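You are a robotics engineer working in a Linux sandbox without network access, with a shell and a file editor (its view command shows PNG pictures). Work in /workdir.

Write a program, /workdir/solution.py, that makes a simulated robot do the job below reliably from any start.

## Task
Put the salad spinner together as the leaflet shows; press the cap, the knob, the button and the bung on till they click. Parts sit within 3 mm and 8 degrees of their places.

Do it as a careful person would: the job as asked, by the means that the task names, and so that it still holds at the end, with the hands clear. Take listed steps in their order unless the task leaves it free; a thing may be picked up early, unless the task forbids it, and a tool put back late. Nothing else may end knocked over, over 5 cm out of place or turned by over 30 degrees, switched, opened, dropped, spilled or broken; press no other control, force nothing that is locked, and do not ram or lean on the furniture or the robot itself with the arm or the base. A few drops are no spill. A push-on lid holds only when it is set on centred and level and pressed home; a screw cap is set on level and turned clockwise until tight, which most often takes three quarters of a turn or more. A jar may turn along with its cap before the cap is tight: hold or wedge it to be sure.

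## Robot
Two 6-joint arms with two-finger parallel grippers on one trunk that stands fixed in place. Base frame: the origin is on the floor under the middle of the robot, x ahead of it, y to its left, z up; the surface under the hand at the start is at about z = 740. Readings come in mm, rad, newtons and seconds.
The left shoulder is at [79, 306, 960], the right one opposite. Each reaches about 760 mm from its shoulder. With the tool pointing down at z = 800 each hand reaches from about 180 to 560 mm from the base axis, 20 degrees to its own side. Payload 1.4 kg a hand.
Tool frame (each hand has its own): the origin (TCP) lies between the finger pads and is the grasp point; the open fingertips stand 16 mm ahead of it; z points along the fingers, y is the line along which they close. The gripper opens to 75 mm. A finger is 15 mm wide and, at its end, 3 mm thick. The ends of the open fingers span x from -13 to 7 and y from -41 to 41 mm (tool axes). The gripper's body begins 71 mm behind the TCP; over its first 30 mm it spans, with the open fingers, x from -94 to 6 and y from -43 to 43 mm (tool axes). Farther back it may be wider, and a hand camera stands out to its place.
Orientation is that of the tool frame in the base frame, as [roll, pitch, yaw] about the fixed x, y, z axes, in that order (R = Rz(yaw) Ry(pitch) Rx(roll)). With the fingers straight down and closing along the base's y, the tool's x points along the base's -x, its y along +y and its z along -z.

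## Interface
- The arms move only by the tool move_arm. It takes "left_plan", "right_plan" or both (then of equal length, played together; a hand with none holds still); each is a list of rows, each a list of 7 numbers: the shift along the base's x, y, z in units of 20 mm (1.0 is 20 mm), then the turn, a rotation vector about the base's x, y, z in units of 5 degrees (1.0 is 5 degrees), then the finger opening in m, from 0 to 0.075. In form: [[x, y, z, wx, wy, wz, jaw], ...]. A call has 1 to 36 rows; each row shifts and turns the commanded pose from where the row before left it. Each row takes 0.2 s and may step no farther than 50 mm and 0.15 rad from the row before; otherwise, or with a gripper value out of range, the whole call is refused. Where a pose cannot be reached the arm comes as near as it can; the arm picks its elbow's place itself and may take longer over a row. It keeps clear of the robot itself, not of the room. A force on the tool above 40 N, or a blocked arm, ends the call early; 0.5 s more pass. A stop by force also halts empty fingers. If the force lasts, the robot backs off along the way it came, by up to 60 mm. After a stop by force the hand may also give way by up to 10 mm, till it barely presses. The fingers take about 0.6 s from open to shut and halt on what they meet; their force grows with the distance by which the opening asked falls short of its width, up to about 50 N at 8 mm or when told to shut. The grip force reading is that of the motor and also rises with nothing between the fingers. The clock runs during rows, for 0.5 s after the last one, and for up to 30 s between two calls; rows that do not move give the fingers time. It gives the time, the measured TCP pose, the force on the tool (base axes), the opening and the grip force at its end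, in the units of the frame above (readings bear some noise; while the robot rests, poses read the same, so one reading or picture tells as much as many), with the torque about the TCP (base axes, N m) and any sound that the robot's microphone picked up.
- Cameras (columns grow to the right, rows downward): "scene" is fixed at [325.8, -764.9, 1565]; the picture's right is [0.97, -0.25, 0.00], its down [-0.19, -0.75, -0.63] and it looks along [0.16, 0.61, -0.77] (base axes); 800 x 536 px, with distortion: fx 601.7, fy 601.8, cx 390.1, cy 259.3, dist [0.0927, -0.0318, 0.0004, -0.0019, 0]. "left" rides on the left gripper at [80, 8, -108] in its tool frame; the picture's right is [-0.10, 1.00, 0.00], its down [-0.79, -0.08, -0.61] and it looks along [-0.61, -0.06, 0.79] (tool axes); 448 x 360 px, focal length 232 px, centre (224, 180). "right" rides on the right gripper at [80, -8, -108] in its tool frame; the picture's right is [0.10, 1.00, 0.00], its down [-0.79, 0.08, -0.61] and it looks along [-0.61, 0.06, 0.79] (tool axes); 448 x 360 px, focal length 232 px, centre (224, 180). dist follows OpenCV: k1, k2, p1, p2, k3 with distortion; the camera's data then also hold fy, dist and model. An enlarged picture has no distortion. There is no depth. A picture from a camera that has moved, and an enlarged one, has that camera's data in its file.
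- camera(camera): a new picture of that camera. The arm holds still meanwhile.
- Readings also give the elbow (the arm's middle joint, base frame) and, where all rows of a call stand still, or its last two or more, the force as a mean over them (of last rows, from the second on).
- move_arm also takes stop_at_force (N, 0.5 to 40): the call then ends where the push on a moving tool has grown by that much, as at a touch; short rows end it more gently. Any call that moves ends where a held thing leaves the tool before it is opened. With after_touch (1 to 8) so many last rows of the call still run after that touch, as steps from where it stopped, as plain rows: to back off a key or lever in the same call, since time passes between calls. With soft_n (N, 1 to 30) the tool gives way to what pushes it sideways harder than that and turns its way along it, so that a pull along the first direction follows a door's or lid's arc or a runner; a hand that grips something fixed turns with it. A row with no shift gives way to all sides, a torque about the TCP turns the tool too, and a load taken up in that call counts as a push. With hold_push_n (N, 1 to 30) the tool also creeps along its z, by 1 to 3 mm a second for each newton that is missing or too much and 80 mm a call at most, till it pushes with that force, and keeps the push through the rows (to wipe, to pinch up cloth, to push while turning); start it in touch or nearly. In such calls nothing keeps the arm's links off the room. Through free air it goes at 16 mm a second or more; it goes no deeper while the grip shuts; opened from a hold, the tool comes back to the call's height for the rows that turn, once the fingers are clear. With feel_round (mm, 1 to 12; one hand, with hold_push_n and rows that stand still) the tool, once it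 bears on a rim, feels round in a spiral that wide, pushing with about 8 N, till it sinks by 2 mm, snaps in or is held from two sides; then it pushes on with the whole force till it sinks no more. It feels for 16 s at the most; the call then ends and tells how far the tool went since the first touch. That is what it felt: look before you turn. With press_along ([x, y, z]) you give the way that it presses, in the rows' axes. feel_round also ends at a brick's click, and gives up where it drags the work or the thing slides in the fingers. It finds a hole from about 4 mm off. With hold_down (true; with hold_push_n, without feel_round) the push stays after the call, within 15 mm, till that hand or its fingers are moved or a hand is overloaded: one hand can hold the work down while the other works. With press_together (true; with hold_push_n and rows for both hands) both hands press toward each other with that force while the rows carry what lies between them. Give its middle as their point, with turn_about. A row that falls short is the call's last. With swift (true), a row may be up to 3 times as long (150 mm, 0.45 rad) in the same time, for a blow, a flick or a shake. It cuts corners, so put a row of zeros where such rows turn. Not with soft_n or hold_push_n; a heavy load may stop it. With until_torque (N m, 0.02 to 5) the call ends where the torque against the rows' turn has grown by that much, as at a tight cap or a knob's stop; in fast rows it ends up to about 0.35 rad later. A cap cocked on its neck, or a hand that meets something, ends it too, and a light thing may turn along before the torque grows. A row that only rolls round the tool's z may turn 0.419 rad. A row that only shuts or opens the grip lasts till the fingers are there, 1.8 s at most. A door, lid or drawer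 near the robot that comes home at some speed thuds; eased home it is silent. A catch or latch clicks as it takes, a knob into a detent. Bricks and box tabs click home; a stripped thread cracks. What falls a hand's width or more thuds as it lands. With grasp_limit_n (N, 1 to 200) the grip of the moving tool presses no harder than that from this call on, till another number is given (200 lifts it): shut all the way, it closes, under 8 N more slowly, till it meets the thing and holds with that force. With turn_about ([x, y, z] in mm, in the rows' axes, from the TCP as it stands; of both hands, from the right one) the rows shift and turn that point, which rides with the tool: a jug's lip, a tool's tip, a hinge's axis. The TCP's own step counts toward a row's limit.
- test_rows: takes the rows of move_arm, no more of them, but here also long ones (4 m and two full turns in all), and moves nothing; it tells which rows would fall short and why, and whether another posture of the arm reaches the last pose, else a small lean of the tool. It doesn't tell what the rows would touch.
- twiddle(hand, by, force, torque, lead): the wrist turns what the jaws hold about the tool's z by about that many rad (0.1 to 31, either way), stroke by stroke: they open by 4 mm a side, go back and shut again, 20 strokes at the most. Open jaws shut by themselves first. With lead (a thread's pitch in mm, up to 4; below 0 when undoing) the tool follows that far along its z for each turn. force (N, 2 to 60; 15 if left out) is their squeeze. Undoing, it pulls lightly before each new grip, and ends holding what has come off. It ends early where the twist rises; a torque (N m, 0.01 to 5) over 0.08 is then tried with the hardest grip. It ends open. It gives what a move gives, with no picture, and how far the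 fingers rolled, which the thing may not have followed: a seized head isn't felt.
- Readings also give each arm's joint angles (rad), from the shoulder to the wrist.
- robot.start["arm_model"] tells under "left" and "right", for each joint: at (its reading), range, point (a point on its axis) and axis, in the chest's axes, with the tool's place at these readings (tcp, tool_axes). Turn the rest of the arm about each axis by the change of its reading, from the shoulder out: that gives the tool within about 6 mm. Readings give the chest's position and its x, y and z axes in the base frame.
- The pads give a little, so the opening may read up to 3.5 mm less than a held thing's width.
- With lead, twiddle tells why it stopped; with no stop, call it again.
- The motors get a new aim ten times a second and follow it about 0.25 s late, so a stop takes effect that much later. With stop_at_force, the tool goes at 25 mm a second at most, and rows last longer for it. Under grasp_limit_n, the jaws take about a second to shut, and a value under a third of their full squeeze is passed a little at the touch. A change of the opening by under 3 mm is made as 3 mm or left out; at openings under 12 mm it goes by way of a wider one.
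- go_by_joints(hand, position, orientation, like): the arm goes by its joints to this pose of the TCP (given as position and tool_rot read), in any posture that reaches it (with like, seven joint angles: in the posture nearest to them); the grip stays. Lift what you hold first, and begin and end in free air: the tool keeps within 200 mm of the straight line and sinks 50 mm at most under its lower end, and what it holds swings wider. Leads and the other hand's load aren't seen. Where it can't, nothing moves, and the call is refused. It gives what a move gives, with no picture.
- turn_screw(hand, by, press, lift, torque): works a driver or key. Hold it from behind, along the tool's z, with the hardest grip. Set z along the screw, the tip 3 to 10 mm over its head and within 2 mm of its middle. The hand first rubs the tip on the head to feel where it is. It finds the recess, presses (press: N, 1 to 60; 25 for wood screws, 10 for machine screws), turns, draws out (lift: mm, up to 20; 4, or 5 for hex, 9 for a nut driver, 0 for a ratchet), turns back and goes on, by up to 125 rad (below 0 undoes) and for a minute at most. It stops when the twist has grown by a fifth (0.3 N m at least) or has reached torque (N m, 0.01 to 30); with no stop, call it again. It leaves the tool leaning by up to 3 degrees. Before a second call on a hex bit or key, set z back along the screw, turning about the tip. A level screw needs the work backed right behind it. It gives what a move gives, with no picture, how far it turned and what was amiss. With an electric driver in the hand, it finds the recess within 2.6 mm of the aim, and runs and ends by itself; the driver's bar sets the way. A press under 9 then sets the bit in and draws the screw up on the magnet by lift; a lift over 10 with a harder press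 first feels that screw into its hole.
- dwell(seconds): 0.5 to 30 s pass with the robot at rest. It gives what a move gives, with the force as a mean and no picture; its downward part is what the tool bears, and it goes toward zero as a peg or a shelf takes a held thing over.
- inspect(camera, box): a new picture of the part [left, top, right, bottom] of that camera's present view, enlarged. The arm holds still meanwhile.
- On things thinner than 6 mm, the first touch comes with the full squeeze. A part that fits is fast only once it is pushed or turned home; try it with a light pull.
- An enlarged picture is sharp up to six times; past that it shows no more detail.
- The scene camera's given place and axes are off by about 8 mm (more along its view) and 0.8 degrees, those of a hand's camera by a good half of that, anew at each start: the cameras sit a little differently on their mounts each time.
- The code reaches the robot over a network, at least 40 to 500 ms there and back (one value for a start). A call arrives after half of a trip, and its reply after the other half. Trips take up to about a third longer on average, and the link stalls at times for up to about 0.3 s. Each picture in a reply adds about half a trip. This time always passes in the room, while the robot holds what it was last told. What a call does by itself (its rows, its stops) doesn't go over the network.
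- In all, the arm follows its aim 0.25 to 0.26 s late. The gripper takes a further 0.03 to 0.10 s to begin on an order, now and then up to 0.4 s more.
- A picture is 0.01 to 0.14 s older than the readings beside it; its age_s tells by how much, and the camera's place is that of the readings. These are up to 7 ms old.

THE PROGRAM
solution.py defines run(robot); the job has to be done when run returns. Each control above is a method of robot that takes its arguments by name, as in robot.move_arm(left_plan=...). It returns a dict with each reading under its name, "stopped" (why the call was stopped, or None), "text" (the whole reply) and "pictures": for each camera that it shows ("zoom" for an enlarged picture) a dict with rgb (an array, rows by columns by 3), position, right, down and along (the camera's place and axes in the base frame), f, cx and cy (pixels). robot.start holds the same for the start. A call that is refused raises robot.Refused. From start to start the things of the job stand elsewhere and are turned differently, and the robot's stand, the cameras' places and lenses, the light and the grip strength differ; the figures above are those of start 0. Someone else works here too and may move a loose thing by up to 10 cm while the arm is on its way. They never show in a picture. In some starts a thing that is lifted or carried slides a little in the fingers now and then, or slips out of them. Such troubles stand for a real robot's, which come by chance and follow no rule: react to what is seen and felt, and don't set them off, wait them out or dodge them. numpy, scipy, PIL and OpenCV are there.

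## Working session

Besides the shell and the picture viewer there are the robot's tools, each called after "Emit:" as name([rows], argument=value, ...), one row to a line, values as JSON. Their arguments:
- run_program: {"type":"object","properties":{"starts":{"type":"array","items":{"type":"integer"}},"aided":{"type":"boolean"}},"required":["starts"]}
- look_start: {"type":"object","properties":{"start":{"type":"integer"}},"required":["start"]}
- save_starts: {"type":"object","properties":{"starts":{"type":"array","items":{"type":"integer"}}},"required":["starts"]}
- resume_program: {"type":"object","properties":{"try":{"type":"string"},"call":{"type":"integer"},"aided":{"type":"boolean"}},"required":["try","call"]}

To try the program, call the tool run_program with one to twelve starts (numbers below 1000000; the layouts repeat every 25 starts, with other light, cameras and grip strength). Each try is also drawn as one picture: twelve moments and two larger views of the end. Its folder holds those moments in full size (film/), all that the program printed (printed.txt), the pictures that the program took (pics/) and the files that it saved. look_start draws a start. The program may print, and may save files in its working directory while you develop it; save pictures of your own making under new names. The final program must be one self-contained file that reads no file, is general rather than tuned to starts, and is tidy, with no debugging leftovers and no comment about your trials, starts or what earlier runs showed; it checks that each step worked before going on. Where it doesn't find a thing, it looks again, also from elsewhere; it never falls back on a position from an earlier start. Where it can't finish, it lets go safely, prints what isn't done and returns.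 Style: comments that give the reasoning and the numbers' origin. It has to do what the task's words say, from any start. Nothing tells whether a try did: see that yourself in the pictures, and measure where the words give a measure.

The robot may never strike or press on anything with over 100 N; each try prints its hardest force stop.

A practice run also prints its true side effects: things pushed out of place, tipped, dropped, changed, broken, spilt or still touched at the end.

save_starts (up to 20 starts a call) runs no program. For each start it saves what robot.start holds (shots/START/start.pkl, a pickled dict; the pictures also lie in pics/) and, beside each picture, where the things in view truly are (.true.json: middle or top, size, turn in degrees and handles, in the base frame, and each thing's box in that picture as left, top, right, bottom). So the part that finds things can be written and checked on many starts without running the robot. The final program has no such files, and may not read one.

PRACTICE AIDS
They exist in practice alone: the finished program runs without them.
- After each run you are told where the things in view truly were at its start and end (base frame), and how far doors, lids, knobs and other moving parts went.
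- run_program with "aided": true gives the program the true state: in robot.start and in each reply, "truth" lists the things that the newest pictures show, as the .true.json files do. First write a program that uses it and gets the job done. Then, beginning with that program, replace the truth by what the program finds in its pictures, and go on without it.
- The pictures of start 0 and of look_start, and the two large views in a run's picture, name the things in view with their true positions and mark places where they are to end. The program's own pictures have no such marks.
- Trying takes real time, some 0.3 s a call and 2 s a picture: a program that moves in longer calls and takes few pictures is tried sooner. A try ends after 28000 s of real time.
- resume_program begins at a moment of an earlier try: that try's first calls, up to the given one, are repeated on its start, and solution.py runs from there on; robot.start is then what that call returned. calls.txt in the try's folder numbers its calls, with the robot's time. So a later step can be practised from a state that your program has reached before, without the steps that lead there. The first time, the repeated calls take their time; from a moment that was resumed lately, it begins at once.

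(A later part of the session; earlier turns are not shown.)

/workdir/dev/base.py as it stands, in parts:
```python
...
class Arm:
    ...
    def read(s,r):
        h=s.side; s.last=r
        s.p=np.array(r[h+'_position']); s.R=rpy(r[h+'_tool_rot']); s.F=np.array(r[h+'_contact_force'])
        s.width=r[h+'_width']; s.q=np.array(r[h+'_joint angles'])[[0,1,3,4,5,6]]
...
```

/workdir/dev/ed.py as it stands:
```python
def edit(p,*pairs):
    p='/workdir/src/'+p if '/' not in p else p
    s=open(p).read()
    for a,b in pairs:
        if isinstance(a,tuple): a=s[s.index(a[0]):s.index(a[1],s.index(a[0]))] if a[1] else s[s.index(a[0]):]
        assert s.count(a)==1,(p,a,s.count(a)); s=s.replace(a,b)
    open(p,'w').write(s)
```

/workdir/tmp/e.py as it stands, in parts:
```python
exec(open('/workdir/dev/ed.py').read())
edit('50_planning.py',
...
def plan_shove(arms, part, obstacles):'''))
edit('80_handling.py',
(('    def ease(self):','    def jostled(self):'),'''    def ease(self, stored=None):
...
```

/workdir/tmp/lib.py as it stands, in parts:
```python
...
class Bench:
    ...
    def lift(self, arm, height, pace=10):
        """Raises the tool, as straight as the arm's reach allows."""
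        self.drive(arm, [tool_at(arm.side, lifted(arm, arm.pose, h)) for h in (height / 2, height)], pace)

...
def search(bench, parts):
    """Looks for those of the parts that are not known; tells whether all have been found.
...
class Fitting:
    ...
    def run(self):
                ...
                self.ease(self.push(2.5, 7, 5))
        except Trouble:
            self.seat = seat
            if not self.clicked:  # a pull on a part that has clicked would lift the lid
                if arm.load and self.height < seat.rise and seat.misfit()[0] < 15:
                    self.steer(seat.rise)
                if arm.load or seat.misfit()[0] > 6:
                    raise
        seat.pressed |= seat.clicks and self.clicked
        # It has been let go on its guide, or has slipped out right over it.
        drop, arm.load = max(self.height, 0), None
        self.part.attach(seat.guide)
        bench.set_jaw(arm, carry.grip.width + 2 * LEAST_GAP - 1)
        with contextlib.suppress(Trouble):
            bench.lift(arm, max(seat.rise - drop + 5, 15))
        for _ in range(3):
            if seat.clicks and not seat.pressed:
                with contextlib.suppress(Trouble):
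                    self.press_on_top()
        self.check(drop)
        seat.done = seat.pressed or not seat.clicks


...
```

```bash
cd /workdir && for s in 182 145 161 169; do echo "#### $s"; dev/lg.sh 042_start$s 1 99999 150 | grep -E "=====|TROUBLE|ENTRY|CAUGHT|SHOVE|MET|END|stopped|snap" | awk '/===== *(cap|08|8|09|9)/{f=1} {print}' | tail -32; done; cat dev/lg.sh
```

```text
#### 182
83 ===== basket left from [626. 405. 787.] t0 lean 30>30 w 18 drop 0.0 cost 1.0/1.0
122 ===== plate left from [383. 240. 785.] t0 lean 20>20 w 12 drop 0.0 cost 0.2/0.2
156 ===== lid right from [560. -284. 761.] t0 lean 25>25 w 5 drop 0.0 cost 0.4/0.4
220 ===== sun right from [627. -100. 759.] t0 lean 35>35 w 18.8 drop 2.0 cost 1.0/1.0
274 ===== planet right from [564. -128. 758.] t0 lean 20>20 w 14 drop 1.0 cost 2.6/2.6
314 ===== planet left from [366. -99. 758.] t0 lean 35>35 w 14 drop 1.0 cost 1.3/1.3
362 ===== planet right from [487. -100. 757.] t0 lean 40>40 w 14 drop 1.0 cost 0.7/0.7
404 ===== wheel right from [375. -293. 769.] t0 lean 20>20 w 24 drop 1.0 cost 0.9/0.9
453 ===== collar right from [424. -209. 753.] t0 lean 25>24 w 22 drop 6.0 cost 1.6/1.6
515 ===== cap right from [408. -399. 752.] t24 lean 6>25 w 24 drop 0.0 cost 0.8/0.8
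562 move r 4 [2.0 2.4 0.8] -> [410.4 51.1 914.4] F [0.8 0.9 11.4] w 22.9 49.8 heard: snap
581 ===== knob left from [643. 80. 751.] t83 lean 34>65 w 22.8 drop 0.0 cost 6.2/6.2
639 move l 2 [-0.3 0.9 -1.8] -> [393.1 24.5 934.4] F [2. -0.3 16.3] w 0.0 33.6 heard: snap
645 ===== plunger left from [563. 155. 751.] t0 lean 20>20 w 12 drop 5.0 cost 1.9/1.9
713 ===== button left from [394. 476. 758.] t26 lean 17>20 w 30 drop 0.0 cost 0.5/0.5
770 ENTRY FAILED
791 move l 2 [-0. -0.2 -2.5] -> [414.1 119.4 873.5] F [0.4 1.8 12.9] w 28.8 49.9 heard: snap
797 ===== bung left from [443. 403. 759.] t0 lean 15>15 w 12.6 drop 0.0 cost 1.2/1.2
849 move l 3 [2.9 -2.7 -3.0] -> [413.2 -24.5 874.6] F [-2.8 1.7 10.1] w 11.5 50.2 heard: snap
862 END wheel True [0.8 0.2 0.1]
862 END cap True [0.1 0.0 0.0]
862 END knob True [0.7 -0.0 0.0]
862 END button True [0.1 -0.0 0.0]
862 END bung True [0.0 -0.0 0.2]
862 END lid tilt 0.328857467523747 [1.4 -0.4 0.8]
#### 145
82 ===== basket left from [623. 419. 787.] t0 lean 30>30 w 18 drop 0.0 cost 1.0/1.0
121 ===== plate left from [422. 257. 785.] t0 lean 20>20 w 12 drop 0.0 cost 0.2/0.2
157 ===== lid right from [565. -284. 761.] t0 lean 25>25 w 5 drop 0.0 cost 0.4/0.4
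220 ===== sun right from [641. -99. 758.] t0 lean 40>40 w 18.8 drop 2.0 cost 1.1/1.1
267 ===== planet right from [478. -104. 758.] t0 lean 10>10 w 14 drop 1.0 cost 1.7/1.7
309 ===== planet right from [567. -128. 758.] t0 lean 40>40 w 14 drop 1.0 cost 1.5/1.5
350 ===== planet right from [339. -139. 759.] t0 lean 35>35 w 14 drop 1.0 cost 0.9/0.9
396 ===== wheel right from [393. -305. 769.] t0 lean 20>20 w 24 drop 1.0 cost 0.6/0.6
445 CAUGHT
458 ===== collar right from [485. -153. 753.] t0 lean 25>25 w 22 drop 6.0 cost 1.6/1.6
503 ===== cap right from [371. -200. 756.] t0 lean 20>20 w 24 drop 0.0 cost 0.9/0.9
551 move r 3 [-2.3 -0.0 -2.4] -> [401.1 31.1 909.4] F [0.6 1.5 11.] w 22.7 49.7 heard: snap
571 ===== knob left from [624. 117. 751.] t83 lean 16>70 w 22.8 drop 0.0 cost 8.2/8.2
627 move l 3 [3.5 -2.8 -3.1] -> [376.7 9.9 934.3] F [0.7 -1.6 18.5] w 0.0 38.8 heard: snap
633 ===== plunger left from [622. 82. 752.] t0 lean 40>40 w 12 drop 5.0 cost 2.1/2.1
685 ===== button left from [450. 479. 757.] t25 lean 19>25 w 30 drop 0.0 cost 0.5/0.5
734 move l 2 [-0.1 -0.0 -2.5] -> [398.7 107.8 874.7] F [-2.5 1.6 10.3] w 28.6 50.0 heard: snap
739 ===== bung left from [350. 464. 759.] t0 lean 15>15 w 12.6 drop 0.0 cost 1.2/1.2
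786 move l 2 [-0.1 0.1 -0.7] -> [399.3 -39. 873.3] F [-0.1 1.2 9.7] w 11.4 50.3 heard: snap
800 END wheel True [0.9 0.4 0.0]
800 END cap True [0.2 0.0 0.0]
800 END knob True [0.6 -0.0 0.0]
800 END button True [0.0 -0.0 0.0]
800 END bung True [0.0 0.0 0.1]
800 END lid tilt 0.2815012724360742 [0.8 -0.5 0.5]
#### 161
78 ===== basket left from [584. 228. 787.] t0 lean 15>15 w 18 drop 0.0 cost 0.8/0.8
120 ===== plate left from [427. 105. 785.] t0 lean 25>25 w 12 drop 0.0 cost 0.2/0.2
158 ===== lid right from [563. -436. 761.] t0 lean 20>20 w 5 drop 0.0 cost 0.4/0.4
220 ===== sun right from [664. -276. 759.] t0 lean 35>35 w 18.8 drop 2.0 cost 1.0/1.0
274 ===== planet right from [589. -295. 757.] t0 lean 0>0 w 14 drop 1.0 cost 1.6/1.6
315 ===== planet right from [374. -254. 757.] t0 lean 5>5 w 14 drop 1.0 cost 1.3/1.3
369 ===== planet right from [443. -230. 755.] t22 lean 23>45 w 14 drop 1.0 cost 1.1/1.1
423 ===== wheel right from [377. -446. 769.] t0 lean 10>10 w 24 drop 1.0 cost 0.9/0.9
475 CAUGHT
483 CAUGHT
496 ===== collar right from [428. -296. 753.] t0 lean 10>10 w 22 drop 2.0 cost 1.5/1.5
547 ===== cap right from [372. -350. 756.] t0 lean 15>15 w 24 drop 0.0 cost 0.9/0.9
612 move r 2 [-1.0 -0.4 -2.5] -> [401.6 -55.4 922.] F [3. 1.7 8.1] w 0.0 40.9 heard: snap
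628 ===== knob REST [408.2 159.5 759.4] t90 right from [661. -58. 751.] t84 lean 46>40 w 22.8 drop 0.0 cost 3.5/11.4
648 MET SOMETHING 2.041340512770066
651 ===== knob left from [423. 179. 759.] t84 lean 34>50 w 22.8 drop 0.0 cost 1.5/1.5
728 move l 2 [-1.7 2.1 -2.4] -> [376.1 -79. 934.4] F [-3.2 1.9 15.5] w 0.0 37.1 heard: snap
733 ===== plunger right from [640. -83. 752.] t0 lean 40>40 w 12 drop 5.0 cost 2.3/2.3
791 ===== button left from [419. 290. 759.] t0 lean 15>15 w 30 drop 0.0 cost 0.4/0.4
851 ENTRY FAILED
890 move l 2 [-0.8 0.4 -2.1] -> [409.2 3.9 890.4] F [2.5 -2. 7.2] w 0.0 40.3 heard: snap
895 ===== bung right from [353. 248. 761.] t0 lean 35>35 w 12.6 drop 0.0 cost 1.3/1.3
965 move r 4 [-2.9 -1.5 5.2] -> [396.6 -131.3 880.8] F [1. -1.2 -2.] w 11.6 53.1 heard: snap
981 END wheel True [0.3 0.2 0.0]
981 END cap True [0.2 0.3 0.0]
981 END knob True [0.2 -0.2 0.0]
981 END button True [0.0 -0.0 0.0]
981 END bung True [0.1 0.1 0.0]
981 END lid tilt 0.2403532751910853 [0.6 -0.4 0.4]
#### 169
80 ===== basket left from [591. 345. 787.] t0 lean 15>15 w 18 drop 0.0 cost 1.0/1.0
127 ===== plate right from [332. 191. 785.] t0 lean 30>30 w 12 drop 0.0 cost 0.3/0.3
164 ===== lid right from [524. -331. 761.] t0 lean 20>20 w 5 drop 0.0 cost 0.4/0.4
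230 ===== sun right from [592. -176. 758.] t0 lean 25>25 w 18.8 drop 2.0 cost 0.9/0.9
284 ===== planet right from [544. -152. 757.] t0 lean 10>10 w 14 drop 1.0 cost 1.0/1.0
324 ===== planet right from [483. -159. 757.] t0 lean 5>5 w 14 drop 1.0 cost 1.5/1.5
361 ===== planet right from [364. -187. 758.] t0 lean 30>30 w 14 drop 1.0 cost 0.9/0.9
401 ===== wheel right from [333. -357. 769.] t0 lean 10>10 w 24 drop 1.0 cost 1.4/1.4
455 ===== collar right from [387. -256. 753.] t0 lean 10>10 w 22 drop 2.0 cost 1.5/1.5
507 ===== cap right from [431. -203. 756.] t0 lean 20>20 w 24 drop 0.0 cost 0.9/0.9
552 move r 2 [0. 0. 0.] -> [364.4 -37.7 908.5] F [-2.3 -1.6 0.4] w 32.6 0.0 heard: snap
583 ===== knob right from [621. 88. 751.] t83 lean 44>40 w 22.8 drop 0.0 cost 4.9/4.9
595 MET SOMETHING 1.300704374434276
636 move r 2 [0.3 0.6 -2.5] -> [341.7 -53.9 933.6] F [-1.8 -1.1 15.3] w 0.0 40.3 heard: snap
641 ===== plunger left from [600. 14. 752.] t0 lean 40>40 w 12 drop 5.0 cost 2.2/2.2
694 ===== button left from [340. 338. 759.] t0 lean 10>10 w 30 drop 0.0 cost 0.5/0.5
767 move l 3 [-2.5 1.6 -1.1] -> [372.4 44.5 891.2] F [2.8 -2.9 6.5] w 0.0 43.9 heard: snap
772 ===== bung left from [402. 333. 760.] t0 lean 20>20 w 12.6 drop 0.0 cost 1.3/1.3
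883 END wheel True [1.1 -0.1 0.2]
883 END cap True [0.4 0.3 0.0]
883 END knob True [0.1 -0.1 0.1]
883 END button True [0.0 -0.1 0.1]
883 END bung True [0.0 -0.1 0.0]
883 END lid tilt 0.3686369528838666 [0.5 -1.1 0.5]
#!/bin/bash
# lg.sh run from to [width]: log lines by call number
d=$(ls -d /workdir/runs/$1* | tail -1); awk -v a=$2 -v b=$3 '{n=substr($1,2)+0; if(n>=a&&n<=b) print}' $d/log.txt | sed -E 's/^\[([0-9]+) [^]]*\]/\1/; s/ +/ /g; s/\[ /[/g; s/ \]/]/g; s/([0-9]\.[0-9])[0-9]/\1/g; s/ $//' | cut -c1-${4:-170}
```

```bash
cd /workdir && dev/lg.sh 042_start169 535 583 170 | grep -v -E "^[0-9]+ (fit|meas|view)" | head -90
```

```text
536 move l 30 [376.9 -482.7 -10.8] -> [463.6 61.7 990.6] F [4.5 -0.7 1.1] w 74.9 0.2
541 seen at [-1.6 -2.5 13.4] slant 0.7 doubt 0.2
542 move r 3 [1.4 4.3 -3.1] -> [364.2 -38.3 920.3] F [-2.9 -1.8 -1.1] w 22.7 57.0
542 steer 11.5 at [0.5 0.6 11.6] slant 0.4 doubt 0.3
545 seen at [0.5 0.3 11.6] slant 0.3 doubt 0.3
546 move r 2 [-0.9 -0.6 -2.8] -> [363.8 -38.1 917.8] F [1.2 1.4 1.2] w 22.7 57.6
546 steer 9.7 at [0.5 0.4 9.5] slant 0.2 doubt 0.3
547 move r 2 [-0.2 -0.2 0.3] -> [363.9 -38. 917.7] F [0.9 0.7 -0.1] w 22.7 57.2
547 steer 8.4 at [0.7 0.5 9.4] slant 0.2 doubt 0.3
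548 move r 2 [-0.6 -0.4 -1.5] -> [363.4 -38.7 916.4] F [0.7 0.8 0.9] w 22.7 57.3
548 steer 7.7 at [0.0 -0.0 8.1] slant 0.3 doubt 0.4
549 move r 2 [-0.1 -0.0 -3.4] -> [363.3 -38.4 913.2] F [1.5 1.7 0.7] w 22.7 56.9
549 steer 6.9 at [0.1 0.0 4.9] slant 0.1 doubt 0.4
550 move r 2 [0.3 0.3 -2.3] -> [362.9 -38.3 911.8] F [1.4 0.4 0.7] w 22.7 56.8
550 steer 3.3 at [-0.2 0.1 3.5] slant 0.1 doubt 0.4
551 move r 2 [0.0 -0.2 -2.2] -> [363.2 -37.9 909.8] F [-0.4 -1.4 1.9] w 22.7 57.0
551 steer 1.8 at [0.0 0.5 1.5] slant 0.1 doubt 0.4
552 move r 2 [0. 0. 0.] -> [364.4 -37.7 908.5] F [-2.3 -1.6 0.4] w 32.6 0.0 heard: snap
553 move r 3 [-2.6 -3.1 27.2] -> [363.1 -37.4 932.4] F [-0.1 -0.4 -0.3] w 32.6 0.1
555 move l 30 [-379.0 482.7 11.2] -> [86.8 539.4 1004.5] F [0.1 1.2 1.6] w 74.9 0.2
557 move r 17 [5.9 11.2 3.6] -> [365.9 -31. 941.4] F [-0.2 0.8 1.5] w 0.0 43.9
560 CRANK here 6.76430204535674
562 seen at [0.0 0.0 1.4] slant 0.1 doubt 0.3
563 move r 3 [0.0 -4.2 -8.7] -> [365.7 -33.5 931.8] F [-1. -0.7 0.3] w 0.0 43.4
564 move r 4 [-0.4 1.6 -8.1] -> [366.7 -32.3 924.2] F [-1.2 -1.9 -0.9] w 0.0 44.0
565 move r 2 [-0.6 -1.4 1.5] -> [367.3 -32.8 924.] F [0.7 1.4 0.3] w 0.0 43.7
566 move r 2 [-0.7 -1.6 0.3] -> [366. -34.7 923.4] F [2.3 3.4 0.5] w 0.0 44.0
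567 move r 6 [-2.7 -4.6 26.3] -> [364. -36.8 948.3] F [0.1 -0.8 -0.5] w 0.0 43.8
568 move r 2 [0. 0. 0.] -> [363.9 -37.3 949.8] F [-1.4 -1.3 -1.4] w 40.0 0.1
570 seen at [-0.0 0.0 1.5] slant 0.1 doubt 0.3
570 spent {'test_rows': (50, 95), 'move_arm': (278, 950), 'camera': (70, 87), 'inspect': (172, 261)} cpu 118 rss 297
570 truth [([366.0, -35.0, 899.0], 0, [892.0, 907.0])] [([366.0, -34.0, 790.0], 0, [740.0, 840.0])]
572 move r 35 [-282.4 -524.9 54.4] -> [78.4 -559.7 1003.6] F [0.5 -2. -0.3] w 40.0 0.2
574 move l 29 [466.8 -497.7 -182.4] -> [551.4 43.7 826.5] F [-0.6 -0.8 0.6] w 74.9 0.0
578 move l 7 [43.0 79.8 1.5] -> [598.1 124.9 826.6] F [1.1 -0.2 -0.3] w 74.9 0.1
581 EXAMINE knob t83:5.4 t83:5.4 t84:5.4 t97:2.1 t96:2.2
583 ===== knob right from [621. 88. 751.] t83 lean 44>40 w 22.8 drop 0.0 cost 4.9/4.9
```

```bash
cd /workdir && dev/lg.sh 042_start161 935 983 170 | grep -v -E "^[0-9]+ (fit|meas|view)" | head -90
```

```text
936 seen at [0.2 -0.9 9.6] slant 0.2 doubt 0.1
937 move r 2 [0.0 1.0 -1.2] -> [400.4 -132.1 887.7] F [0.4 -0.4 0.5] w 11.6 53.1
937 steer 8.5 at [1.5 -0.2 8.4] slant 0.2 doubt 0.2
940 seen at [1.0 -0.5 8.5] slant 0.3 doubt 0.1
941 move r 2 [-0.7 0.6 1.] -> [400.6 -131.4 887.9] F [-1.4 -2. -0.2] w 11.6 53.0
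941 steer 8.0 at [1.8 0.4 8.5] slant 0.3 doubt 0.2
942 move r 2 [-1.8 -0.4 -0.5] -> [399.5 -131.1 887.] F [1.6 0.5 1.4] w 11.6 52.4
942 steer 8.0 at [0.7 0.8 7.6] slant 0.2 doubt 0.2
943 move r 2 [-0.3 -2.2 0.2] -> [399.3 -132.3 887.6] F [2.8 1.4 0.6] w 11.6 53.0
943 steer 8.0 at [0.3 0.5 8.2] slant 0.5 doubt 0.3
944 move r 2 [-0.1 -0.3 -3.4] -> [399.6 -132.3 885.5] F [0. -0.1 4.] w 11.6 52.9
944 steer 6.5 at [0.7 0.6 6.0] slant 0.8 doubt 0.3
945 move r 2 [-0.7 -0.7 1.] -> [399.6 -132.9 886.1] F [1.7 0.9 1.6] w 11.6 53.1
945 steer 6.0 at [0.8 -0.0 6.6] slant 0.9 doubt 0.3
946 move r 2 [-0.4 1.8 -0.7] -> [399.1 -132.1 886.] F [1.3 -0.7 1.8] w 11.6 53.1
946 steer 5.4 at [0.6 -0.1 6.5] slant 0.9 doubt 0.4
947 move r 2 [-0.7 0.3 -1.1] -> [398.8 -131.7 885.9] F [3. 0.5 1.] w 11.6 52.4
947 steer 5.4 at [0.4 0.5 6.4] slant 1.1 doubt 0.4
948 move r 3 [-4.0 -0.1 -3.9] -> [399.7 -132.4 884.8] F [-2.7 -1. 1.8] w 11.6 53.3
948 steer 4.9 at [0.6 -0.0 5.3] slant 0.2 doubt 0.5
949 move r 3 [2.5 1.9 0.1] -> [399.4 -131.9 884.2] F [-1.6 -2.5 5.9] w 11.6 52.8
949 steer 4.2 at [0.6 0.0 4.7] slant 0.3 doubt 0.5
950 move r 3 [-4.5 -2.1 0.3] -> [399.1 -131.9 884.5] F [1.2 0. 0.9] w 11.6 52.7
950 steer 5.7 at [0.4 -0.0 5.0] slant 0.4 doubt 0.5
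951 move r 3 [3.1 1.9 -1.3] -> [398.9 -131.7 883.7] F [-1.2 -1. 6.7] w 11.6 53.1
951 steer 3.4 at [0.3 0.2 4.2] slant 0.6 doubt 0.5
952 move r 2 [-0.3 -0.3 -2.3] -> [398.7 -131.5 883.1] F [-2.5 -1.8 9.6] w 11.6 52.7
952 steer 2.2 at [0.4 0.3 3.5] slant 0.9 doubt 0.5
955 seen at [0.0 0.0 4.3] slant 1.0 doubt 0.2
956 move r 3 [-2.4 -1.7 -3.] -> [399.6 -132.3 881.6] F [-5.7 -1.9 8.8] w 11.6 53.1
956 steer 2.3 at [0.8 -0.2 3.0] slant 0.4 doubt 0.4
957 move r 3 [3.6 -0.1 -0.4] -> [400.3 -132. 880.8] F [-3.8 -0.7 13.1] w 11.6 53.5
957 steer 1.0 at [1.6 0.1 2.1] slant 0.5 doubt 0.4
958 move r 3 [-0.9 -0.0 0.7] -> [399.3 -131. 881.6] F [-0.1 -0.1 9.] w 11.6 52.8
958 steer 0.8 at [1.0 0.8 2.8] slant 0.9 doubt 0.4
959 move r 2 [-0.7 -0.6 -1.8] -> [399.5 -131.6 880.9] F [-1.7 -1.7 11.5] w 11.6 52.9
959 steer 0.9 at [1.3 0.5 2.1] slant 1.3 doubt 0.4
960 move r 3 [-4.5 0.2 -2.8] -> [399.8 -132.1 880.5] F [-3.4 -2. 9.7] w 11.6 52.4
960 steer 0.8 at [1.2 0.0 1.7] slant 0.6 doubt 0.5
961 move r 3 [3.2 -0.2 2.3] -> [399.5 -131.2 880.4] F [-3.6 -0.3 14.5] w 11.6 53.2
961 steer 0.8 at [1.1 0.5 1.6] slant 0.7 doubt 0.5
964 seen at [-0.0 0.1 1.8] slant 0.6 doubt 0.2
965 move r 4 [-2.9 -1.5 5.2] -> [396.6 -131.3 880.8] F [1. -1.2 -2.] w 11.6 53.1 heard: snap
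966 move r 2 [0. 0. 0.] -> [394.8 -132. 880.] F [0.7 -0.9 1.] w 20.6 0.6
967 move r 3 [0.5 -0.9 22.2] -> [391.8 -133.9 897.8] F [0.1 -0.3 -1.2] w 20.4 0.0
970 seen at [-0.0 -0. 0.9] slant 0.2 doubt 0.1
970 spent {'test_rows': (83, 122), 'move_arm': (493, 1707), 'camera': (93, 73), 'inspect': (301, 308)} cpu 180 rss 295
970 truth [([406.0, -136.0, 859.0], 0, [847.0, 870.0])] [([408.0, -63.0, 790.0], 0, [740.0, 840.0])]
972 move l 24 [-344.7 532.4 -36.1] -> [80.1 556.7 1006.7] F [1.2 2.2 1.2] w 75.0 0.1
974 move r 11 [-69.2 179.3 80.9] -> [317. 41.3 982.1] F [-0.2 0.1 1.7] w 20.4 0.1
975 move r 2 [0. 0. 0.] -> [316.9 41.6 981.3] F [0.8 0.6 0.8] w 74.8 0.1
979 CRANK here 68.8729992118257
981 END wheel True [0.3 0.2 0.0]
981 END cap True [0.2 0.3 0.0]
981 END knob True [0.2 -0.2 0.0]
981 END button True [0.0 -0.0 0.0]
981 END bung True [0.1 0.1 0.0]
981 END lid tilt 0.2403532751910853 [0.6 -0.4 0.4]
983 move r 26 [-228.4 -615.5 25.9] -> [91.4 -571.1 1005.7] F [0.8 -2.3 1.7] w 74.8 0.0
```

```bash
cd /workdir && ls runs/042_start169 runs/042_start169/film | head -40; grep -n "snap" runs/042_start169/calls.txt | head; python3 - <<'EOF'
import glob,re,collections
out=collections.defaultdict(list)
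for f in sorted(glob.glob('/workdir/runs/0[234]*/log.txt')):
    kind=None; snap=None
    for l in open(f,errors='ignore'):
        m=re.search(r'===== (\w+)',l)
        if m: kind=m.group(1); snap=None
        if 'snap' in l:
            m=re.search(r'F \[([^\]]*)\]',l); snap=m.group(1).split()[-1] if m else '?'
        m=re.search(r'seen at \[([^\]]*)\]',l)
        if m: h=m.group(1).split()[-1]
        m=re.search(r'truth \[\(\[([^\]]*)\], (\d+), \[([^\]]*)\]',l)
        if m and kind in('cap','knob','button','bung'):
            out[kind].append((f.split('/')[3][:3]+'_'+f.split('/')[3].split('start')[-1],snap,float(m.group(1).split(',')[-1]),h))
for k,v in out.items():
    print(k,collections.Counter((x[2],x[1] is not None) for x in v))
    print([x for x in v if x[1] is None or float(x[3])>0.6])
EOF
```

```text
runs/042_start169:
calls.txt
ck
film
film.png
log.txt
pics
printed.txt
solution.py
v

runs/042_start169/film:
00_0s.png
01_52s.png
02_82s.png
03_139s.png
04_228s.png
05_356s.png
06_499s.png
07_691s.png
08_858s.png
09_1060s.png
10_1240s.png
11_1458s.png
cap Counter({(898.0, True): 45, (899.0, True): 1})
[('027_94', '9.4', 898.0, '0.69'), ('028_101', '7.2', 898.0, '1.01'), ('028_106', '9.1', 898.0, '0.77'), ('028_111', '7.6', 898.0, '0.85'), ('028_114', '10.5', 898.0, '0.88'), ('028_124', '9.6', 898.0, '0.82'), ('032_137', '9.5', 898.0, '0.94'), ('034_140', '9.7', 898.0, '0.67'), ('035_162', '10.4', 898.0, '0.86'), ('036_173', '13.3', 898.0, '0.85'), ('042_161', '8.1', 898.0, '0.62'), ('042_169', '0.4', 899.0, '1.5')]
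knob Counter({(894.0, True): 41, (897.0, True): 1})
[('027_98', '14.4', 894.0, '1.66'), ('028_117', '17.6', 894.0, '2.69'), ('035_153', '13.6', 894.0, '1.3'), ('035_164', '14.', 894.0, '1.2'), ('035_169', '16.1', 894.0, '1.31')]
button Counter({(861.0, True): 40, (870.0, True): 1})
[]
bung Counter({(858.0, True): 28, (857.0, True): 10, (857.0, False): 2, (865.0, True): 1, (859.0, True): 1})
[('023_76', None, 857.0, '-0.19'), ('036_161', '7.5', 858.0, '0.61'), ('042_161', '-2.', 859.0, '0.94'), ('042_169', None, 857.0, '-0.07')]
```

```bash
cd /workdir && dev/lg.sh 042_start169 806 883 170 | grep -v -E "^[0-9]+ (fit|meas|view)" | head -110
```

```text
809 seen at [-0.0 1.1 8.6] slant 1.1 doubt 0.1
810 move l 2 [-0.6 -0.8 -0.5] -> [367.4 -97.7 883.] F [3.4 -4.2 0.2] w 11.3 57.0
810 steer 8.5 at [0.5 0.2 8.0] slant 0.2 doubt 0.3
813 seen at [0.3 0.4 7.4] slant 0.1 doubt 0.1
814 move l 3 [-0.6 -0.1 -4.5] -> [367. -98. 882.] F [1. -1.5 0.9] w 11.3 57.4
814 steer 5.7 at [0.1 -0.1 6.7] slant 0.1 doubt 0.1
815 move l 2 [-0.1 0.1 -1.4] -> [366.8 -98.1 881.3] F [1.1 -1. 2.9] w 11.3 57.1
815 steer 5.3 at [-0.0 -0.2 6.0] slant 0.1 doubt 0.2
816 move l 2 [0.0 0.2 -0.4] -> [367.1 -97.7 880.1] F [3. -3.3 4.2] w 11.3 57.3
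816 steer 5.6 at [-0.0 -0.1 4.8] slant 0.1 doubt 0.3
817 move l 2 [-0.0 0.1 0.2] -> [367.1 -97.7 880.1] F [1.7 -2.7 4.] w 11.3 56.8
817 steer 5.1 at [-0.0 -0.1 4.8] slant 0.1 doubt 0.3
818 move l 2 [-0.0 0.1 0.1] -> [367.2 -97.6 880.1] F [1.7 -2.9 2.7] w 11.3 56.8
818 steer 5.0 at [-0.0 -0.1 4.8] slant 0.1 doubt 0.3
819 move l 2 [0.3 -0.3 -1.0] -> [367.2 -97.6 880.1] F [2. -3. 3.9] w 11.3 57.4
819 steer 4.4 at [-0.0 -0.1 4.8] slant 0.1 doubt 0.3
820 move l 2 [0. 0.1 0.1] -> [367.2 -97.6 880.] F [1.8 -2.9 2.3] w 11.3 56.8
820 steer 5.0 at [-0.0 -0.1 4.7] slant 0.1 doubt 0.3
821 move l 2 [0.0 0.0 -0.7] -> [367.3 -97.5 879.7] F [1.9 -3.7 5.7] w 11.3 56.7
821 steer 4.1 at [0.0 -0.1 4.5] slant 0.2 doubt 0.3
822 move l 3 [-2.6 3.4 1.2] -> [368. -97.2 880.1] F [-1.7 1.5 0.4] w 11.3 57.1
822 steer 5.5 at [0.3 -0.1 4.9] slant 0.3 doubt 0.3
823 move l 3 [2.4 -3.3 -0.6] -> [367.8 -97.5 880.1] F [0.4 -0.5 1.7] w 11.3 57.1
823 steer 3.3 at [0.4 -0.2 4.9] slant 0.3 doubt 0.3
824 move l 2 [-0.5 0.2 -1.] -> [366.9 -97.7 879.6] F [1.6 -2.6 6.] w 11.3 57.1
824 steer 4.0 at [0.2 0.0 4.5] slant 0.5 doubt 0.3
825 move l 2 [-0.1 -0.1 -2.3] -> [366.8 -97.5 878.5] F [2.2 -2. 6.8] w 11.3 57.2
825 steer 2.6 at [0.1 0.1 3.5] slant 0.6 doubt 0.4
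826 move l 2 [-0.2 -0.0 -2.2] -> [366.6 -97.7 877.9] F [1.2 -0.2 9.6] w 11.3 57.2
826 steer 1.5 at [-0. -0.1 2.9] slant 0.8 doubt 0.4
829 seen at [0.0 0.0 4.2] slant 0.9 doubt 0.2
830 move l 2 [-0.0 -0.0 -2.3] -> [366.4 -97.7 876.4] F [0.7 -1.5 10.6] w 11.3 56.7
830 steer 2.3 at [0.1 -0.1 3.3] slant 0.9 doubt 0.2
831 move l 2 [-0.1 0.1 -2.] -> [366.7 -97.4 875.9] F [0.7 -0.1 11.6] w 11.3 57.1
831 steer 1.3 at [0.1 -0.1 2.8] slant 1.1 doubt 0.3
832 move l 3 [-2.5 3.2 -1.9] -> [367.5 -97.2 875.6] F [-3.7 4.6 9.9] w 11.3 57.1
832 steer 0.9 at [0.1 0.0 2.2] slant 0.1 doubt 0.4
833 move l 3 [2.3 -3.4 -1.4] -> [367.3 -97.4 875.] F [-1.3 0.4 13.2] w 11.3 56.8
833 steer 0.8 at [0.1 0.0 1.5] slant 0.2 doubt 0.4
834 move l 2 [-0.1 -0.0 -0.7] -> [367.3 -97.6 874.8] F [-1. 1. 14.7] w 11.3 56.9
834 steer 0.8 at [0.2 -0.0 1.4] slant 0.1 doubt 0.4
837 seen at [0.0 -0.6 0.9] slant 0.3 doubt 0.1
838 move l 4 [-2.3 3.0 8.6] -> [368.5 -96.8 874.7] F [-2.7 5.1 -1.9] w 11.3 56.9
839 move l 2 [0. 0. 0.] -> [366.1 -94.5 873.4] F [1.8 -1.5 1.1] w 20.3 0.0
840 move l 3 [-0.6 0.2 21.9] -> [365.7 -96.4 891.8] F [0.4 -0.9 -1.2] w 20.3 0.1
842 move r 22 [-198.3 -273.2 30.9] -> [82.9 -555.8 1004.5] F [-0.4 -2.6 1.2] w 75.1 0.1
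844 move l 3 [4.8 -7.0 11.5] -> [369.7 -103.7 909.2] F [-4.2 4.8 -0.9] w 0.0 38.7
847 CRANK here 60.096887351227
849 seen at [0.0 -0.0 0.0] slant 0.4 doubt 0.3
850 move l 3 [0.4 5.9 -17.0] -> [368.3 -96.9 891.1] F [-3.2 3.3 -1.] w 0.0 39.0
851 move l 3 [-1.3 -3.4 -2.8] -> [366.9 -96.4 886.9] F [2.3 -3.6 4.1] w 0.0 39.5
852 move l 4 [0.8 2.9 -0.8] -> [369. -98.8 886.6] F [-3.4 4.4 -0.8] w 0.0 38.7
853 move l 3 [2.9 -2.3 2.7] -> [368.4 -99. 887.3] F [2.7 -4.4 3.] w 0.0 38.7
854 move l 2 [0.1 -0.1 -2.8] -> [368.5 -98.8 886.9] F [2.3 -3. 5.6] w 0.0 39.3
854 steer -2.4 at [0.0 -0.0 -0.3] slant 0.3 doubt 0.4
855 move l 2 [-0.0 0.0 -2.5] -> [368.1 -99.1 886.5] F [-1.9 2. 2.3] w 0.0 38.7
855 steer -2.8 at [0.0 -0.0 -0.7] slant 0.3 doubt 0.4
856 move l 2 [-0.0 0.0 -2.5] -> [368.6 -98.7 885.7] F [0.2 -2.6 8.9] w 0.0 38.6
856 steer -3.2 at [0.1 -0.1 -1.4] slant 0.3 doubt 0.4
857 move l 2 [-0.1 0.1 -2.6] -> [368.2 -99. 885.2] F [0.3 -1.4 12.4] w 0.0 38.4
857 steer -4.0 at [0.2 -0.1 -1.9] slant 0.4 doubt 0.4
858 move l 3 [-0.0 -0.0 -0.9] -> [368. -99.3 884.8] F [-0.1 -0.9 13.3] w 0.0 38.3
858 steer -4.4 at [0.3 -0.3 -2.3] slant 0.4 doubt 0.5
859 move l 2 [-0.2 0.2 -1.9] -> [368.9 -99. 883.9] F [-1.7 0.9 16.] w 0.0 39.3
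859 steer -4.8 at [0.7 -0.8 -3.0] slant 0.9 doubt 0.5
860 move l 2 [-0.3 0.2 -1.8] -> [369.4 -100.3 883.8] F [-1.6 0.3 16.3] w 0.0 38.7
860 steer -5.6 at [1.7 -2.1 -3.0] slant 1.2 doubt 0.5
861 move l 4 [-4.5 4.8 -4.7] -> [370.8 -102.9 882.5] F [-3.8 1.8 16.7] w 0.0 38.7
861 steer -5.6 at [3.6 -4.5 -4.3] slant 1.5 doubt 0.5
862 move l 3 [-3.1 3.5 -2.4] -> [369.3 -101.1 882.6] F [-2.1 1.2 20.1] w 0.0 39.6
862 steer -6.9 at [1.7 -2.2 -4.4] slant 0.6 doubt 0.6
863 move l 4 [1.3 -1.9 0.3] -> [368.8 -99.1 882.5] F [-2.2 1.2 20.7] w 0.0 38.7
863 steer -6.9 at [1.3 -0.2 -4.5] slant 0.8 doubt 0.6
864 move l 2 [-1.8 -0.4 -2.5] -> [369.5 -102.1 882.1] F [-2.6 0.9 20.5] w 0.0 38.3
864 steer -7.0 at [2.8 -3.8 -4.5] slant 2.1 doubt 0.6
865 move l 3 [-4.1 3.4 -3.7] -> [373.6 -111.8 879.8] F [-1.5 0.8 20.1] w 0.0 38.9
865 steer -7.1 at [7.5 -13.9 -6.6] slant 3.0 doubt 0.7
866 move l 8 [-4.1 14.6 0.1] -> [367.4 -95.1 880.] F [-2.5 1. 24.] w 0.0 38.6
866 steer -7.7 at [-1.5 3.6 -7.1] slant 0.7 doubt 0.8
867 move l 11 [15.3 -18.4 20.6] -> [370. -98.8 885.7] F [-4.2 3.4 2.4] w 0.0 38.7
869 seen at [0.1 -0.2 -0.3] slant 0.3 doubt 0.5
870 move l 6 [-5.1 2.9 21.0] -> [366.3 -92.8 903.1] F [-2.7 4.9 -1.1] w 0.0 38.8
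871 move l 2 [0. 0. 0.] -> [365.9 -92. 903.] F [-3.6 4.2 -1.6] w 40.0 0.0
873 seen at [0.0 0.0 -0.0] slant 0.1 doubt 0.3
873 spent {'test_rows': (75, 136), 'move_arm': (442, 1741), 'camera': (87, 105), 'inspect': (269, 424)} cpu 163 rss 297
873 truth [([364.0, -107.0, 857.0], 0, [846.0, 869.0])] [([364.0, -35.0, 790.0], 0, [740.0, 840.0])]
875 move l 28 [-276.3 637.7 100.2] -> [89.5 545.2 1000.9] F [0.8 1.8 1.6] w 40.0 0.1
877 move r 23 [220.6 487.0 -19.8] -> [300. -73.3 982.4] F [1.1 0.6 0.6] w 75.1 0.1
881 CRANK here 70.3109290818724
883 END wheel True [1.1 -0.1 0.2]
883 END cap True [0.4 0.3 0.0]
883 END knob True [0.1 -0.1 0.1]
883 END button True [0.0 -0.1 0.1]
883 END bung True [0.0 -0.1 0.0]
883 END lid tilt 0.3686369528838666 [0.5 -1.1 0.5]
```

```bash
cd /workdir && dev/lg.sh 042_start182 755 797 170 | grep -v -E "^[0-9]+ (fit|meas|view)" | head -70; echo; dev/lg.sh 042_start161 835 892 170 | grep -v -E "^[0-9]+ (fit|meas|view)" | head -80
```

```text
755 move l 2 [-0.1 0.4 -0.1] -> [414.3 119.8 884.9] F [-3.7 0.7 -0.5] w 28.8 49.6
755 steer 10.0 at [-0.3 0.0 9.7] slant 0.4 doubt 0.2
756 move l 3 [4.0 -1.7 -2.4] -> [414.5 119.8 882.6] F [-2.3 0.3 0.7] w 28.8 50.0
756 steer 7.7 at [-0.3 -0.0 7.4] slant 0.8 doubt 0.3
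757 move l 2 [0.2 0.0 -1.9] -> [414.5 119.9 882.1] F [-4. 2. 5.8] w 28.8 49.6
757 steer 6.0 at [-0.3 0.0 6.9] slant 0.9 doubt 0.3
758 move l 3 [-3.3 1.7 1.6] -> [414.4 119.8 882.6] F [-2.8 1.3 0.4] w 28.8 49.6
758 steer 8.1 at [-0.3 0.0 7.4] slant 0.9 doubt 0.3
759 move l 3 [4.0 -1.7 -2.0] -> [414.6 119.7 882.2] F [-1.9 0.8 7.2] w 28.8 50.1
759 steer 5.9 at [-0.1 -0.0 7.0] slant 0.9 doubt 0.3
760 move l 3 [-3.1 1.7 4.0] -> [415.1 119.2 883.4] F [-2.3 1.1 -0.9] w 28.8 49.7
760 steer 8.5 at [0.5 -0.4 8.2] slant 0.7 doubt 0.3
761 move l 3 [3.1 -1.3 -2.4] -> [415.3 119.6 882.5] F [0.4 -0.9 3.3] w 28.8 50.1
761 steer 6.2 at [0.5 -0.3 7.3] slant 0.6 doubt 0.4
762 move l 2 [-0.3 0.3 0.7] -> [415.3 119.6 882.5] F [-0.1 -0.9 4.1] w 28.8 50.2
762 steer 7.2 at [0.5 -0.3 7.3] slant 0.6 doubt 0.4
763 move l 2 [-0.4 0.3 0.3] -> [415.3 119.6 882.7] F [1.9 -0.9 2.] w 28.8 49.7
763 steer 7.6 at [0.5 -0.3 7.5] slant 0.6 doubt 0.4
764 move l 2 [-0.3 0.3 -0.7] -> [415.1 119.5 882.6] F [2.3 -0.9 5.1] w 28.8 50.1
764 steer 6.8 at [0.4 -0.3 7.4] slant 0.6 doubt 0.4
765 move l 3 [-5.2 2.6 0.1] -> [414.7 120.1 883.1] F [2.9 -1.3 3.7] w 28.8 50.5
765 steer 8.2 at [0.1 -0.1 7.9] slant 0.7 doubt 0.4
766 move l 2 [-0.1 0.1 0.1] -> [414.7 120.1 883.] F [2.1 -1.5 3.4] w 28.8 50.1
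766 steer 8.0 at [0.1 -0.1 7.8] slant 0.8 doubt 0.4
767 move l 3 [3.3 -1.4 -3.6] -> [414.7 119.7 881.9] F [0.4 -1.2 10.8] w 28.8 50.1
767 steer 5.8 at [0.2 -0.2 6.7] slant 0.8 doubt 0.5
770 seen at [0.3 -0.8 7.9] slant 0.9 doubt 0.2
770 ENTRY FAILED
771 move l 7 [-3.4 -1.3 7.3] -> [413.1 119.3 885.9] F [-2.6 1.3 -0.7] w 28.8 49.9
774 seen at [-1.3 -0.3 11.3] slant 1.0 doubt 0.2
777 seen at [-1.3 -0.2 11.2] slant 1.0 doubt 0.1
778 move l 3 [5.5 -0.3 0.2] -> [415. 119.6 884.7] F [1.8 0. 0.] w 28.8 49.7
778 steer 10.5 at [0.7 -0.1 9.7] slant 0.1 doubt 0.4
781 seen at [1.3 1.0 9.5] slant 0.2 doubt 0.2
782 move l 2 [-1.8 -0.8 0.3] -> [413.3 119.2 883.9] F [0.2 1. -1.] w 28.8 49.7
782 steer 10.0 at [-0.5 0.6 8.4] slant 0.2 doubt 0.3
783 move l 3 [-3.0 1.1 -0.4] -> [414. 118.4 886.1] F [-0.1 0. -0.5] w 28.8 50.2
783 steer 10.0 at [0.1 -0.3 10.6] slant 0.3 doubt 0.3
784 move l 3 [3.5 -1.5 -2.8] -> [414.6 117.9 884.7] F [0.8 -0.2 1.3] w 28.8 49.8
784 steer 8.7 at [0.7 -0.7 9.2] slant 0.3 doubt 0.3
785 move l 2 [-0.4 0.6 0.4] -> [413.3 118.4 883.1] F [1.3 0. 1.9] w 28.8 49.4
785 steer 8.2 at [-0.6 -0.2 7.6] slant 0.4 doubt 0.4
786 move l 2 [1.1 0.7 -2.6] -> [413.8 119. 881.4] F [2. -1. 0.9] w 28.8 50.0
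786 steer 6.9 at [-0.2 -0.0 5.9] slant 0.4 doubt 0.4
787 move l 2 [0.2 0.1 -2.8] -> [414.1 119.5 879.2] F [1. 0.8 1.] w 28.8 50.6
787 steer 4.0 at [-0.2 -0.0 3.7] slant 0.5 doubt 0.4
788 move l 2 [0.0 0.1 -1.8] -> [414.3 119.5 877.8] F [0.7 0.6 0.7] w 28.8 49.9
788 steer 2.3 at [0.0 -0.0 2.3] slant 0.5 doubt 0.4
789 move l 2 [-0.0 0.0 -2.7] -> [414. 119.5 875.6] F [-0.7 0.6 3.9] w 28.8 50.1
789 steer -0.2 at [-0.2 0.0 0.1] slant 0.5 doubt 0.4
790 move l 2 [0.2 -0.0 -2.5] -> [414.3 119.8 874.9] F [-1.5 1. 5.9] w 28.8 49.4
790 steer -2.4 at [-0.0 0.2 -0.5] slant 0.5 doubt 0.4
791 move l 2 [-0. -0.2 -2.5] -> [414.1 119.4 873.5] F [0.4 1.8 12.9] w 28.8 49.9 heard: snap
791 steer -3.1 at [-0.0 0.2 -1.9] slant 0.5 doubt 0.4
792 move l 4 [-3.2 1.5 7.7] -> [413.5 119.3 875.8] F [-1.9 0.5 -3.2] w 28.8 49.5
793 move l 2 [0. 0. 0.] -> [413.9 119.3 876.1] F [-1.8 1.4 -1.3] w 38.8 0.0
794 move l 3 [0.5 1.5 25.5] -> [415.1 120.1 898.8] F [-0.8 0.6 -1.6] w 38.8 0.0
797 seen at [-0.0 -0.1 -0.1] slant 0.2 doubt 0.2
797 spent {'test_rows': (72, 80), 'move_arm': (385, 1155), 'camera': (94, 63), 'inspect': (246, 204)} cpu 140 rss 298
797 truth [([412.0, 119.0, 861.0], 0, [850.0, 873.0])] [([414.0, 45.0, 790.0], 0, [740.0, 840.0])]
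797 ===== bung left from [443. 403. 759.] t0 lean 15>15 w 12.6 drop 0.0 cost 1.2/1.2

835 move l 2 [1.8 1.1 -0.5] -> [405. 10.3 885.9] F [0.5 -0.9 0.7] w 28.6 52.7
835 steer 10.0 at [-0.2 -1.0 9.5] slant 1.0 doubt 0.3
836 move l 3 [-0.8 5.2 0.8] -> [407. 13.4 887.3] F [-3.2 1.2 -0.6] w 28.6 52.8
836 steer 10.0 at [0.4 1.1 10.9] slant 0.1 doubt 0.5
837 move l 3 [1.8 -3.9 -2.4] -> [407.3 12.4 884.3] F [3.4 -0.5 5.] w 28.6 53.5
837 steer 8.9 at [1.2 0.7 7.8] slant 0.3 doubt 0.5
838 move l 2 [-1. -0.8 2.2] -> [406.9 10.9 884.9] F [-0.9 1.7 -0.4] w 28.6 53.3
838 steer 8.6 at [1.3 -0.2 8.4] slant 0.2 doubt 0.5
839 move l 2 [-1.2 0.2 -1.9] -> [405.9 10.4 884.6] F [3.1 -1.1 5.6] w 28.6 52.4
839 steer 6.5 at [0.3 -0.8 8.1] slant 0.3 doubt 0.5
840 move l 3 [-3.2 4.8 0.6] -> [405.9 10.9 884.8] F [1.3 -0.6 2.8] w 28.6 52.8
840 steer 9.2 at [0.1 -0.6 8.3] slant 0.5 doubt 0.5
841 move l 3 [3.3 -2.2 -0.1] -> [406. 11.5 884.8] F [-3.6 2.2 0.5] w 28.6 53.3
841 steer 8.0 at [-0.0 -0.3 8.3] slant 0.5 doubt 0.5
842 move l 2 [0.0 0.3 -1.5] -> [405.5 11.7 884.3] F [2.6 -0.7 4.9] w 28.6 53.0
842 steer 6.9 at [-0.4 0.0 7.8] slant 0.4 doubt 0.5
843 move l 3 [-3.1 2.9 -1.1] -> [406.4 12.8 884.4] F [-3.9 2.4 1.3] w 28.6 53.0
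843 steer 8.6 at [0.2 0.8 7.9] slant 0.5 doubt 0.5
844 move l 3 [2.7 -4.6 -0.9] -> [405.3 11.2 884.] F [2.5 0.2 8.9] w 28.6 52.9
844 steer 6.9 at [-0.1 0.1 7.5] slant 0.4 doubt 0.6
845 move l 3 [-3.3 2.7 1.8] -> [405.3 11.4 884.3] F [-2.8 3.4 0.8] w 28.6 53.3
845 steer 9.1 at [-0.2 0.1 7.8] slant 0.4 doubt 0.6
846 move l 3 [3.4 -2.8 -2.3] -> [405.6 11.4 883.5] F [-3.3 4.1 6.1] w 28.6 53.1
846 steer 6.5 at [-0.1 0.0 7.0] slant 0.4 doubt 0.6
847 move l 3 [-3.1 2.6 1.9] -> [405.5 11.6 884.1] F [1.6 0.2 5.] w 28.6 53.2
847 steer 8.4 at [-0.3 0.2 7.6] slant 0.5 doubt 0.6
848 move l 3 [3.6 -2.8 -2.9] -> [405.6 11.3 883.3] F [-3.5 3.7 7.2] w 28.6 53.3
848 steer 5.6 at [-0.1 0.0 6.8] slant 0.5 doubt 0.6
851 seen at [0.6 1.6 7.7] slant 0.5 doubt 0.2
851 ENTRY FAILED
852 move l 4 [-2.5 1.6 5.5] -> [405.4 11.5 884.8] F [-3.6 2.2 -0.3] w 28.6 53.0
855 seen at [0.3 1.9 8.7] slant 0.5 doubt 0.1
858 seen at [0.4 1.9 8.6] slant 0.5 doubt 0.1
859 move l 2 [-0.6 -2.1 1.8] -> [404.3 8.7 888.2] F [-3.2 2.6 0.1] w 28.6 52.8
859 steer 10.5 at [-0.3 -1.0 11.9] slant 0.4 doubt 0.4
862 seen at [-1.0 -0.6 11.9] slant 0.5 doubt 0.1
863 move l 3 [5.3 -1.4 -2.2] -> [405. 9.5 885.7] F [-3.6 3. -0.2] w 28.6 52.9
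863 steer 10.0 at [-0.7 -0.9 9.5] slant 0.6 doubt 0.2
864 move l 3 [-2.5 3.6 1.1] -> [405.1 10.2 884.7] F [-0.8 1.3 -0.5] w 28.6 53.5
864 steer 10.0 at [-0.8 -0.3 8.5] slant 0.7 doubt 0.2
865 move l 2 [0.8 0.3 1.4] -> [406.2 11.2 885.6] F [-3. 0.6 -0.8] w 28.6 52.5
865 steer 10.0 at [0.2 0.4 9.4] slant 0.7 doubt 0.3
866 move l 3 [1.6 -3.8 -2.9] -> [406.4 9.8 884.] F [0.7 -0.7 0.2] w 28.6 53.1
866 steer 7.4 at [1.2 -0.1 7.8] slant 0.6 doubt 0.4
867 move l 3 [-1.0 -0.4 0.6] -> [405.5 10.8 881.9] F [3.1 -3.2 0.] w 28.6 53.1
867 steer 6.2 at [0.1 0.5 5.7] slant 0.6 doubt 0.4
868 move l 3 [-0.4 -0.3 -4.1] -> [405.6 9.4 881.] F [-2.1 2.5 -0.5] w 28.6 52.9
868 steer 3.7 at [0.5 -0.5 4.8] slant 0.5 doubt 0.4
869 move l 3 [-0.2 0.2 0.1] -> [404.9 9.5 879.7] F [2.1 -1. 0.5] w 28.6 52.9
869 steer 2.8 at [-0.0 -0.2 3.5] slant 0.5 doubt 0.5
870 move l 2 [0.0 0.2 -1.2] -> [405.2 9.7 879.6] F [1.4 -1. 0.8] w 28.6 52.0
870 steer 2.3 at [0.0 -0.3 3.4] slant 0.5 doubt 0.5
871 move l 2 [-0.0 0.3 -1.1] -> [405.6 9.8 878.4] F [2. -0.5 0.6] w 28.6 52.9
871 steer 2.3 at [0.2 -0.5 2.2] slant 0.4 doubt 0.5
872 move l 2 [0. 0. 0.] -> [405.9 9.4 877.5] F [1.4 -1.4 1.2] w 38.6 0.0
873 move l 3 [-2.1 4.5 24.5] -> [405.8 11.1 898.9] F [1. -0.2 -1.9] w 38.6 0.0
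875 move r 25 [-371.6 -436.9 -51.8] -> [87. -576.1 1006.2] F [0. -2.9 0.3] w 75.0 0.1
877 move l 8 [2.9 -3.2 9.0] -> [408.4 9.3 914.4] F [-2.3 1. -0.3] w 0.0 40.3
880 CRANK here 116.174858266029
882 seen at [-0.2 -0.1 1.5] slant 0.2 doubt 0.3
883 move l 3 [2.5 -5.7 -14.6] -> [408.8 6.3 900.4] F [-0.2 0.4 0.7] w 0.0 41.1
884 move l 4 [-1.6 -0.5 -4.3] -> [408.8 5.3 894.3] F [0.9 -1. 1.1] w 0.0 40.6
885 move l 3 [-5.8 4.0 -0.1] -> [404.2 6.4 893.6] F [1.1 -0.8 0.8] w 0.0 40.8
886 move l 3 [4.5 -3.7 0.4] -> [404.6 7.7 892.5] F [-0.5 1.1 0.2] w 0.0 40.4
887 move l 3 [2.7 -2.0 2.1] -> [409. 3.9 894.8] F [-2.9 1.3 -0.8] w 0.0 40.4
888 move l 2 [0.5 -0.1 -3.1] -> [409.7 3.7 892.9] F [1.5 -0.7 0.4] w 0.0 40.9
888 steer -0.9 at [0.5 -0.5 -0.3] slant 0.1 doubt 0.4
889 move l 2 [-0.4 0.3 -2.3] -> [410.2 3.5 891.5] F [2.1 -2.3 6.4] w 0.0 40.7
889 steer -2.9 at [1.3 -0.9 -1.8] slant 0.5 doubt 0.5
890 move l 2 [-0.8 0.4 -2.1] -> [409.2 3.9 890.4] F [2.5 -2. 7.2] w 0.0 40.3 heard: snap
890 steer -4.3 at [0.5 -0.3 -2.9] slant 0.6 doubt 0.5
891 move l 3 [-3.3 2.7 3.8] -> [407.5 4.8 892.8] F [-1.8 3.1 -0.8] w 0.0 41.0
892 move l 3 [0.1 1. 25.7] -> [409. 3.7 919.3] F [-2.2 2.6 -0.8] w 0.0 40.6
```

```bash
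cd /workdir && python3 - <<'EOF'
exec(open('/workdir/dev/ed.py').read())
edit('80_handling.py',
("""        seat.pressed |= seat.clicks and self.clicked
        # It has been let go""","""        # It has been let go"""),
("""            bench.lift(arm, max(seat.rise - drop + 5, 15))
        for _ in range(3):""","""            bench.lift(arm, max(seat.rise - drop + 5, 15))
        seat.pressed |= seat.clicks and self.clicked
        for _ in range(3):"""))
EOF
python3 dev/build.py --final --lib; python3 dev/names.py tmp/lib.py | grep -v "UNDEFINED top" | head; python3 dev/build.py --final; grep -c DEV solution.py; awk 'length>120' solution.py | wc -l; cp solution.py tmp/final_043.py; rm -rf tmp/src_043; cp -r src tmp/src_043; python3 dev/build.py --lib
```

```text
/workdir/tmp/lib.py 2677 lines
unused top []
unused local edges {'eye'}
unused attrs set()
/workdir/solution.py 2677 lines
0
0
/workdir/tmp/lib.py 2849 lines
```

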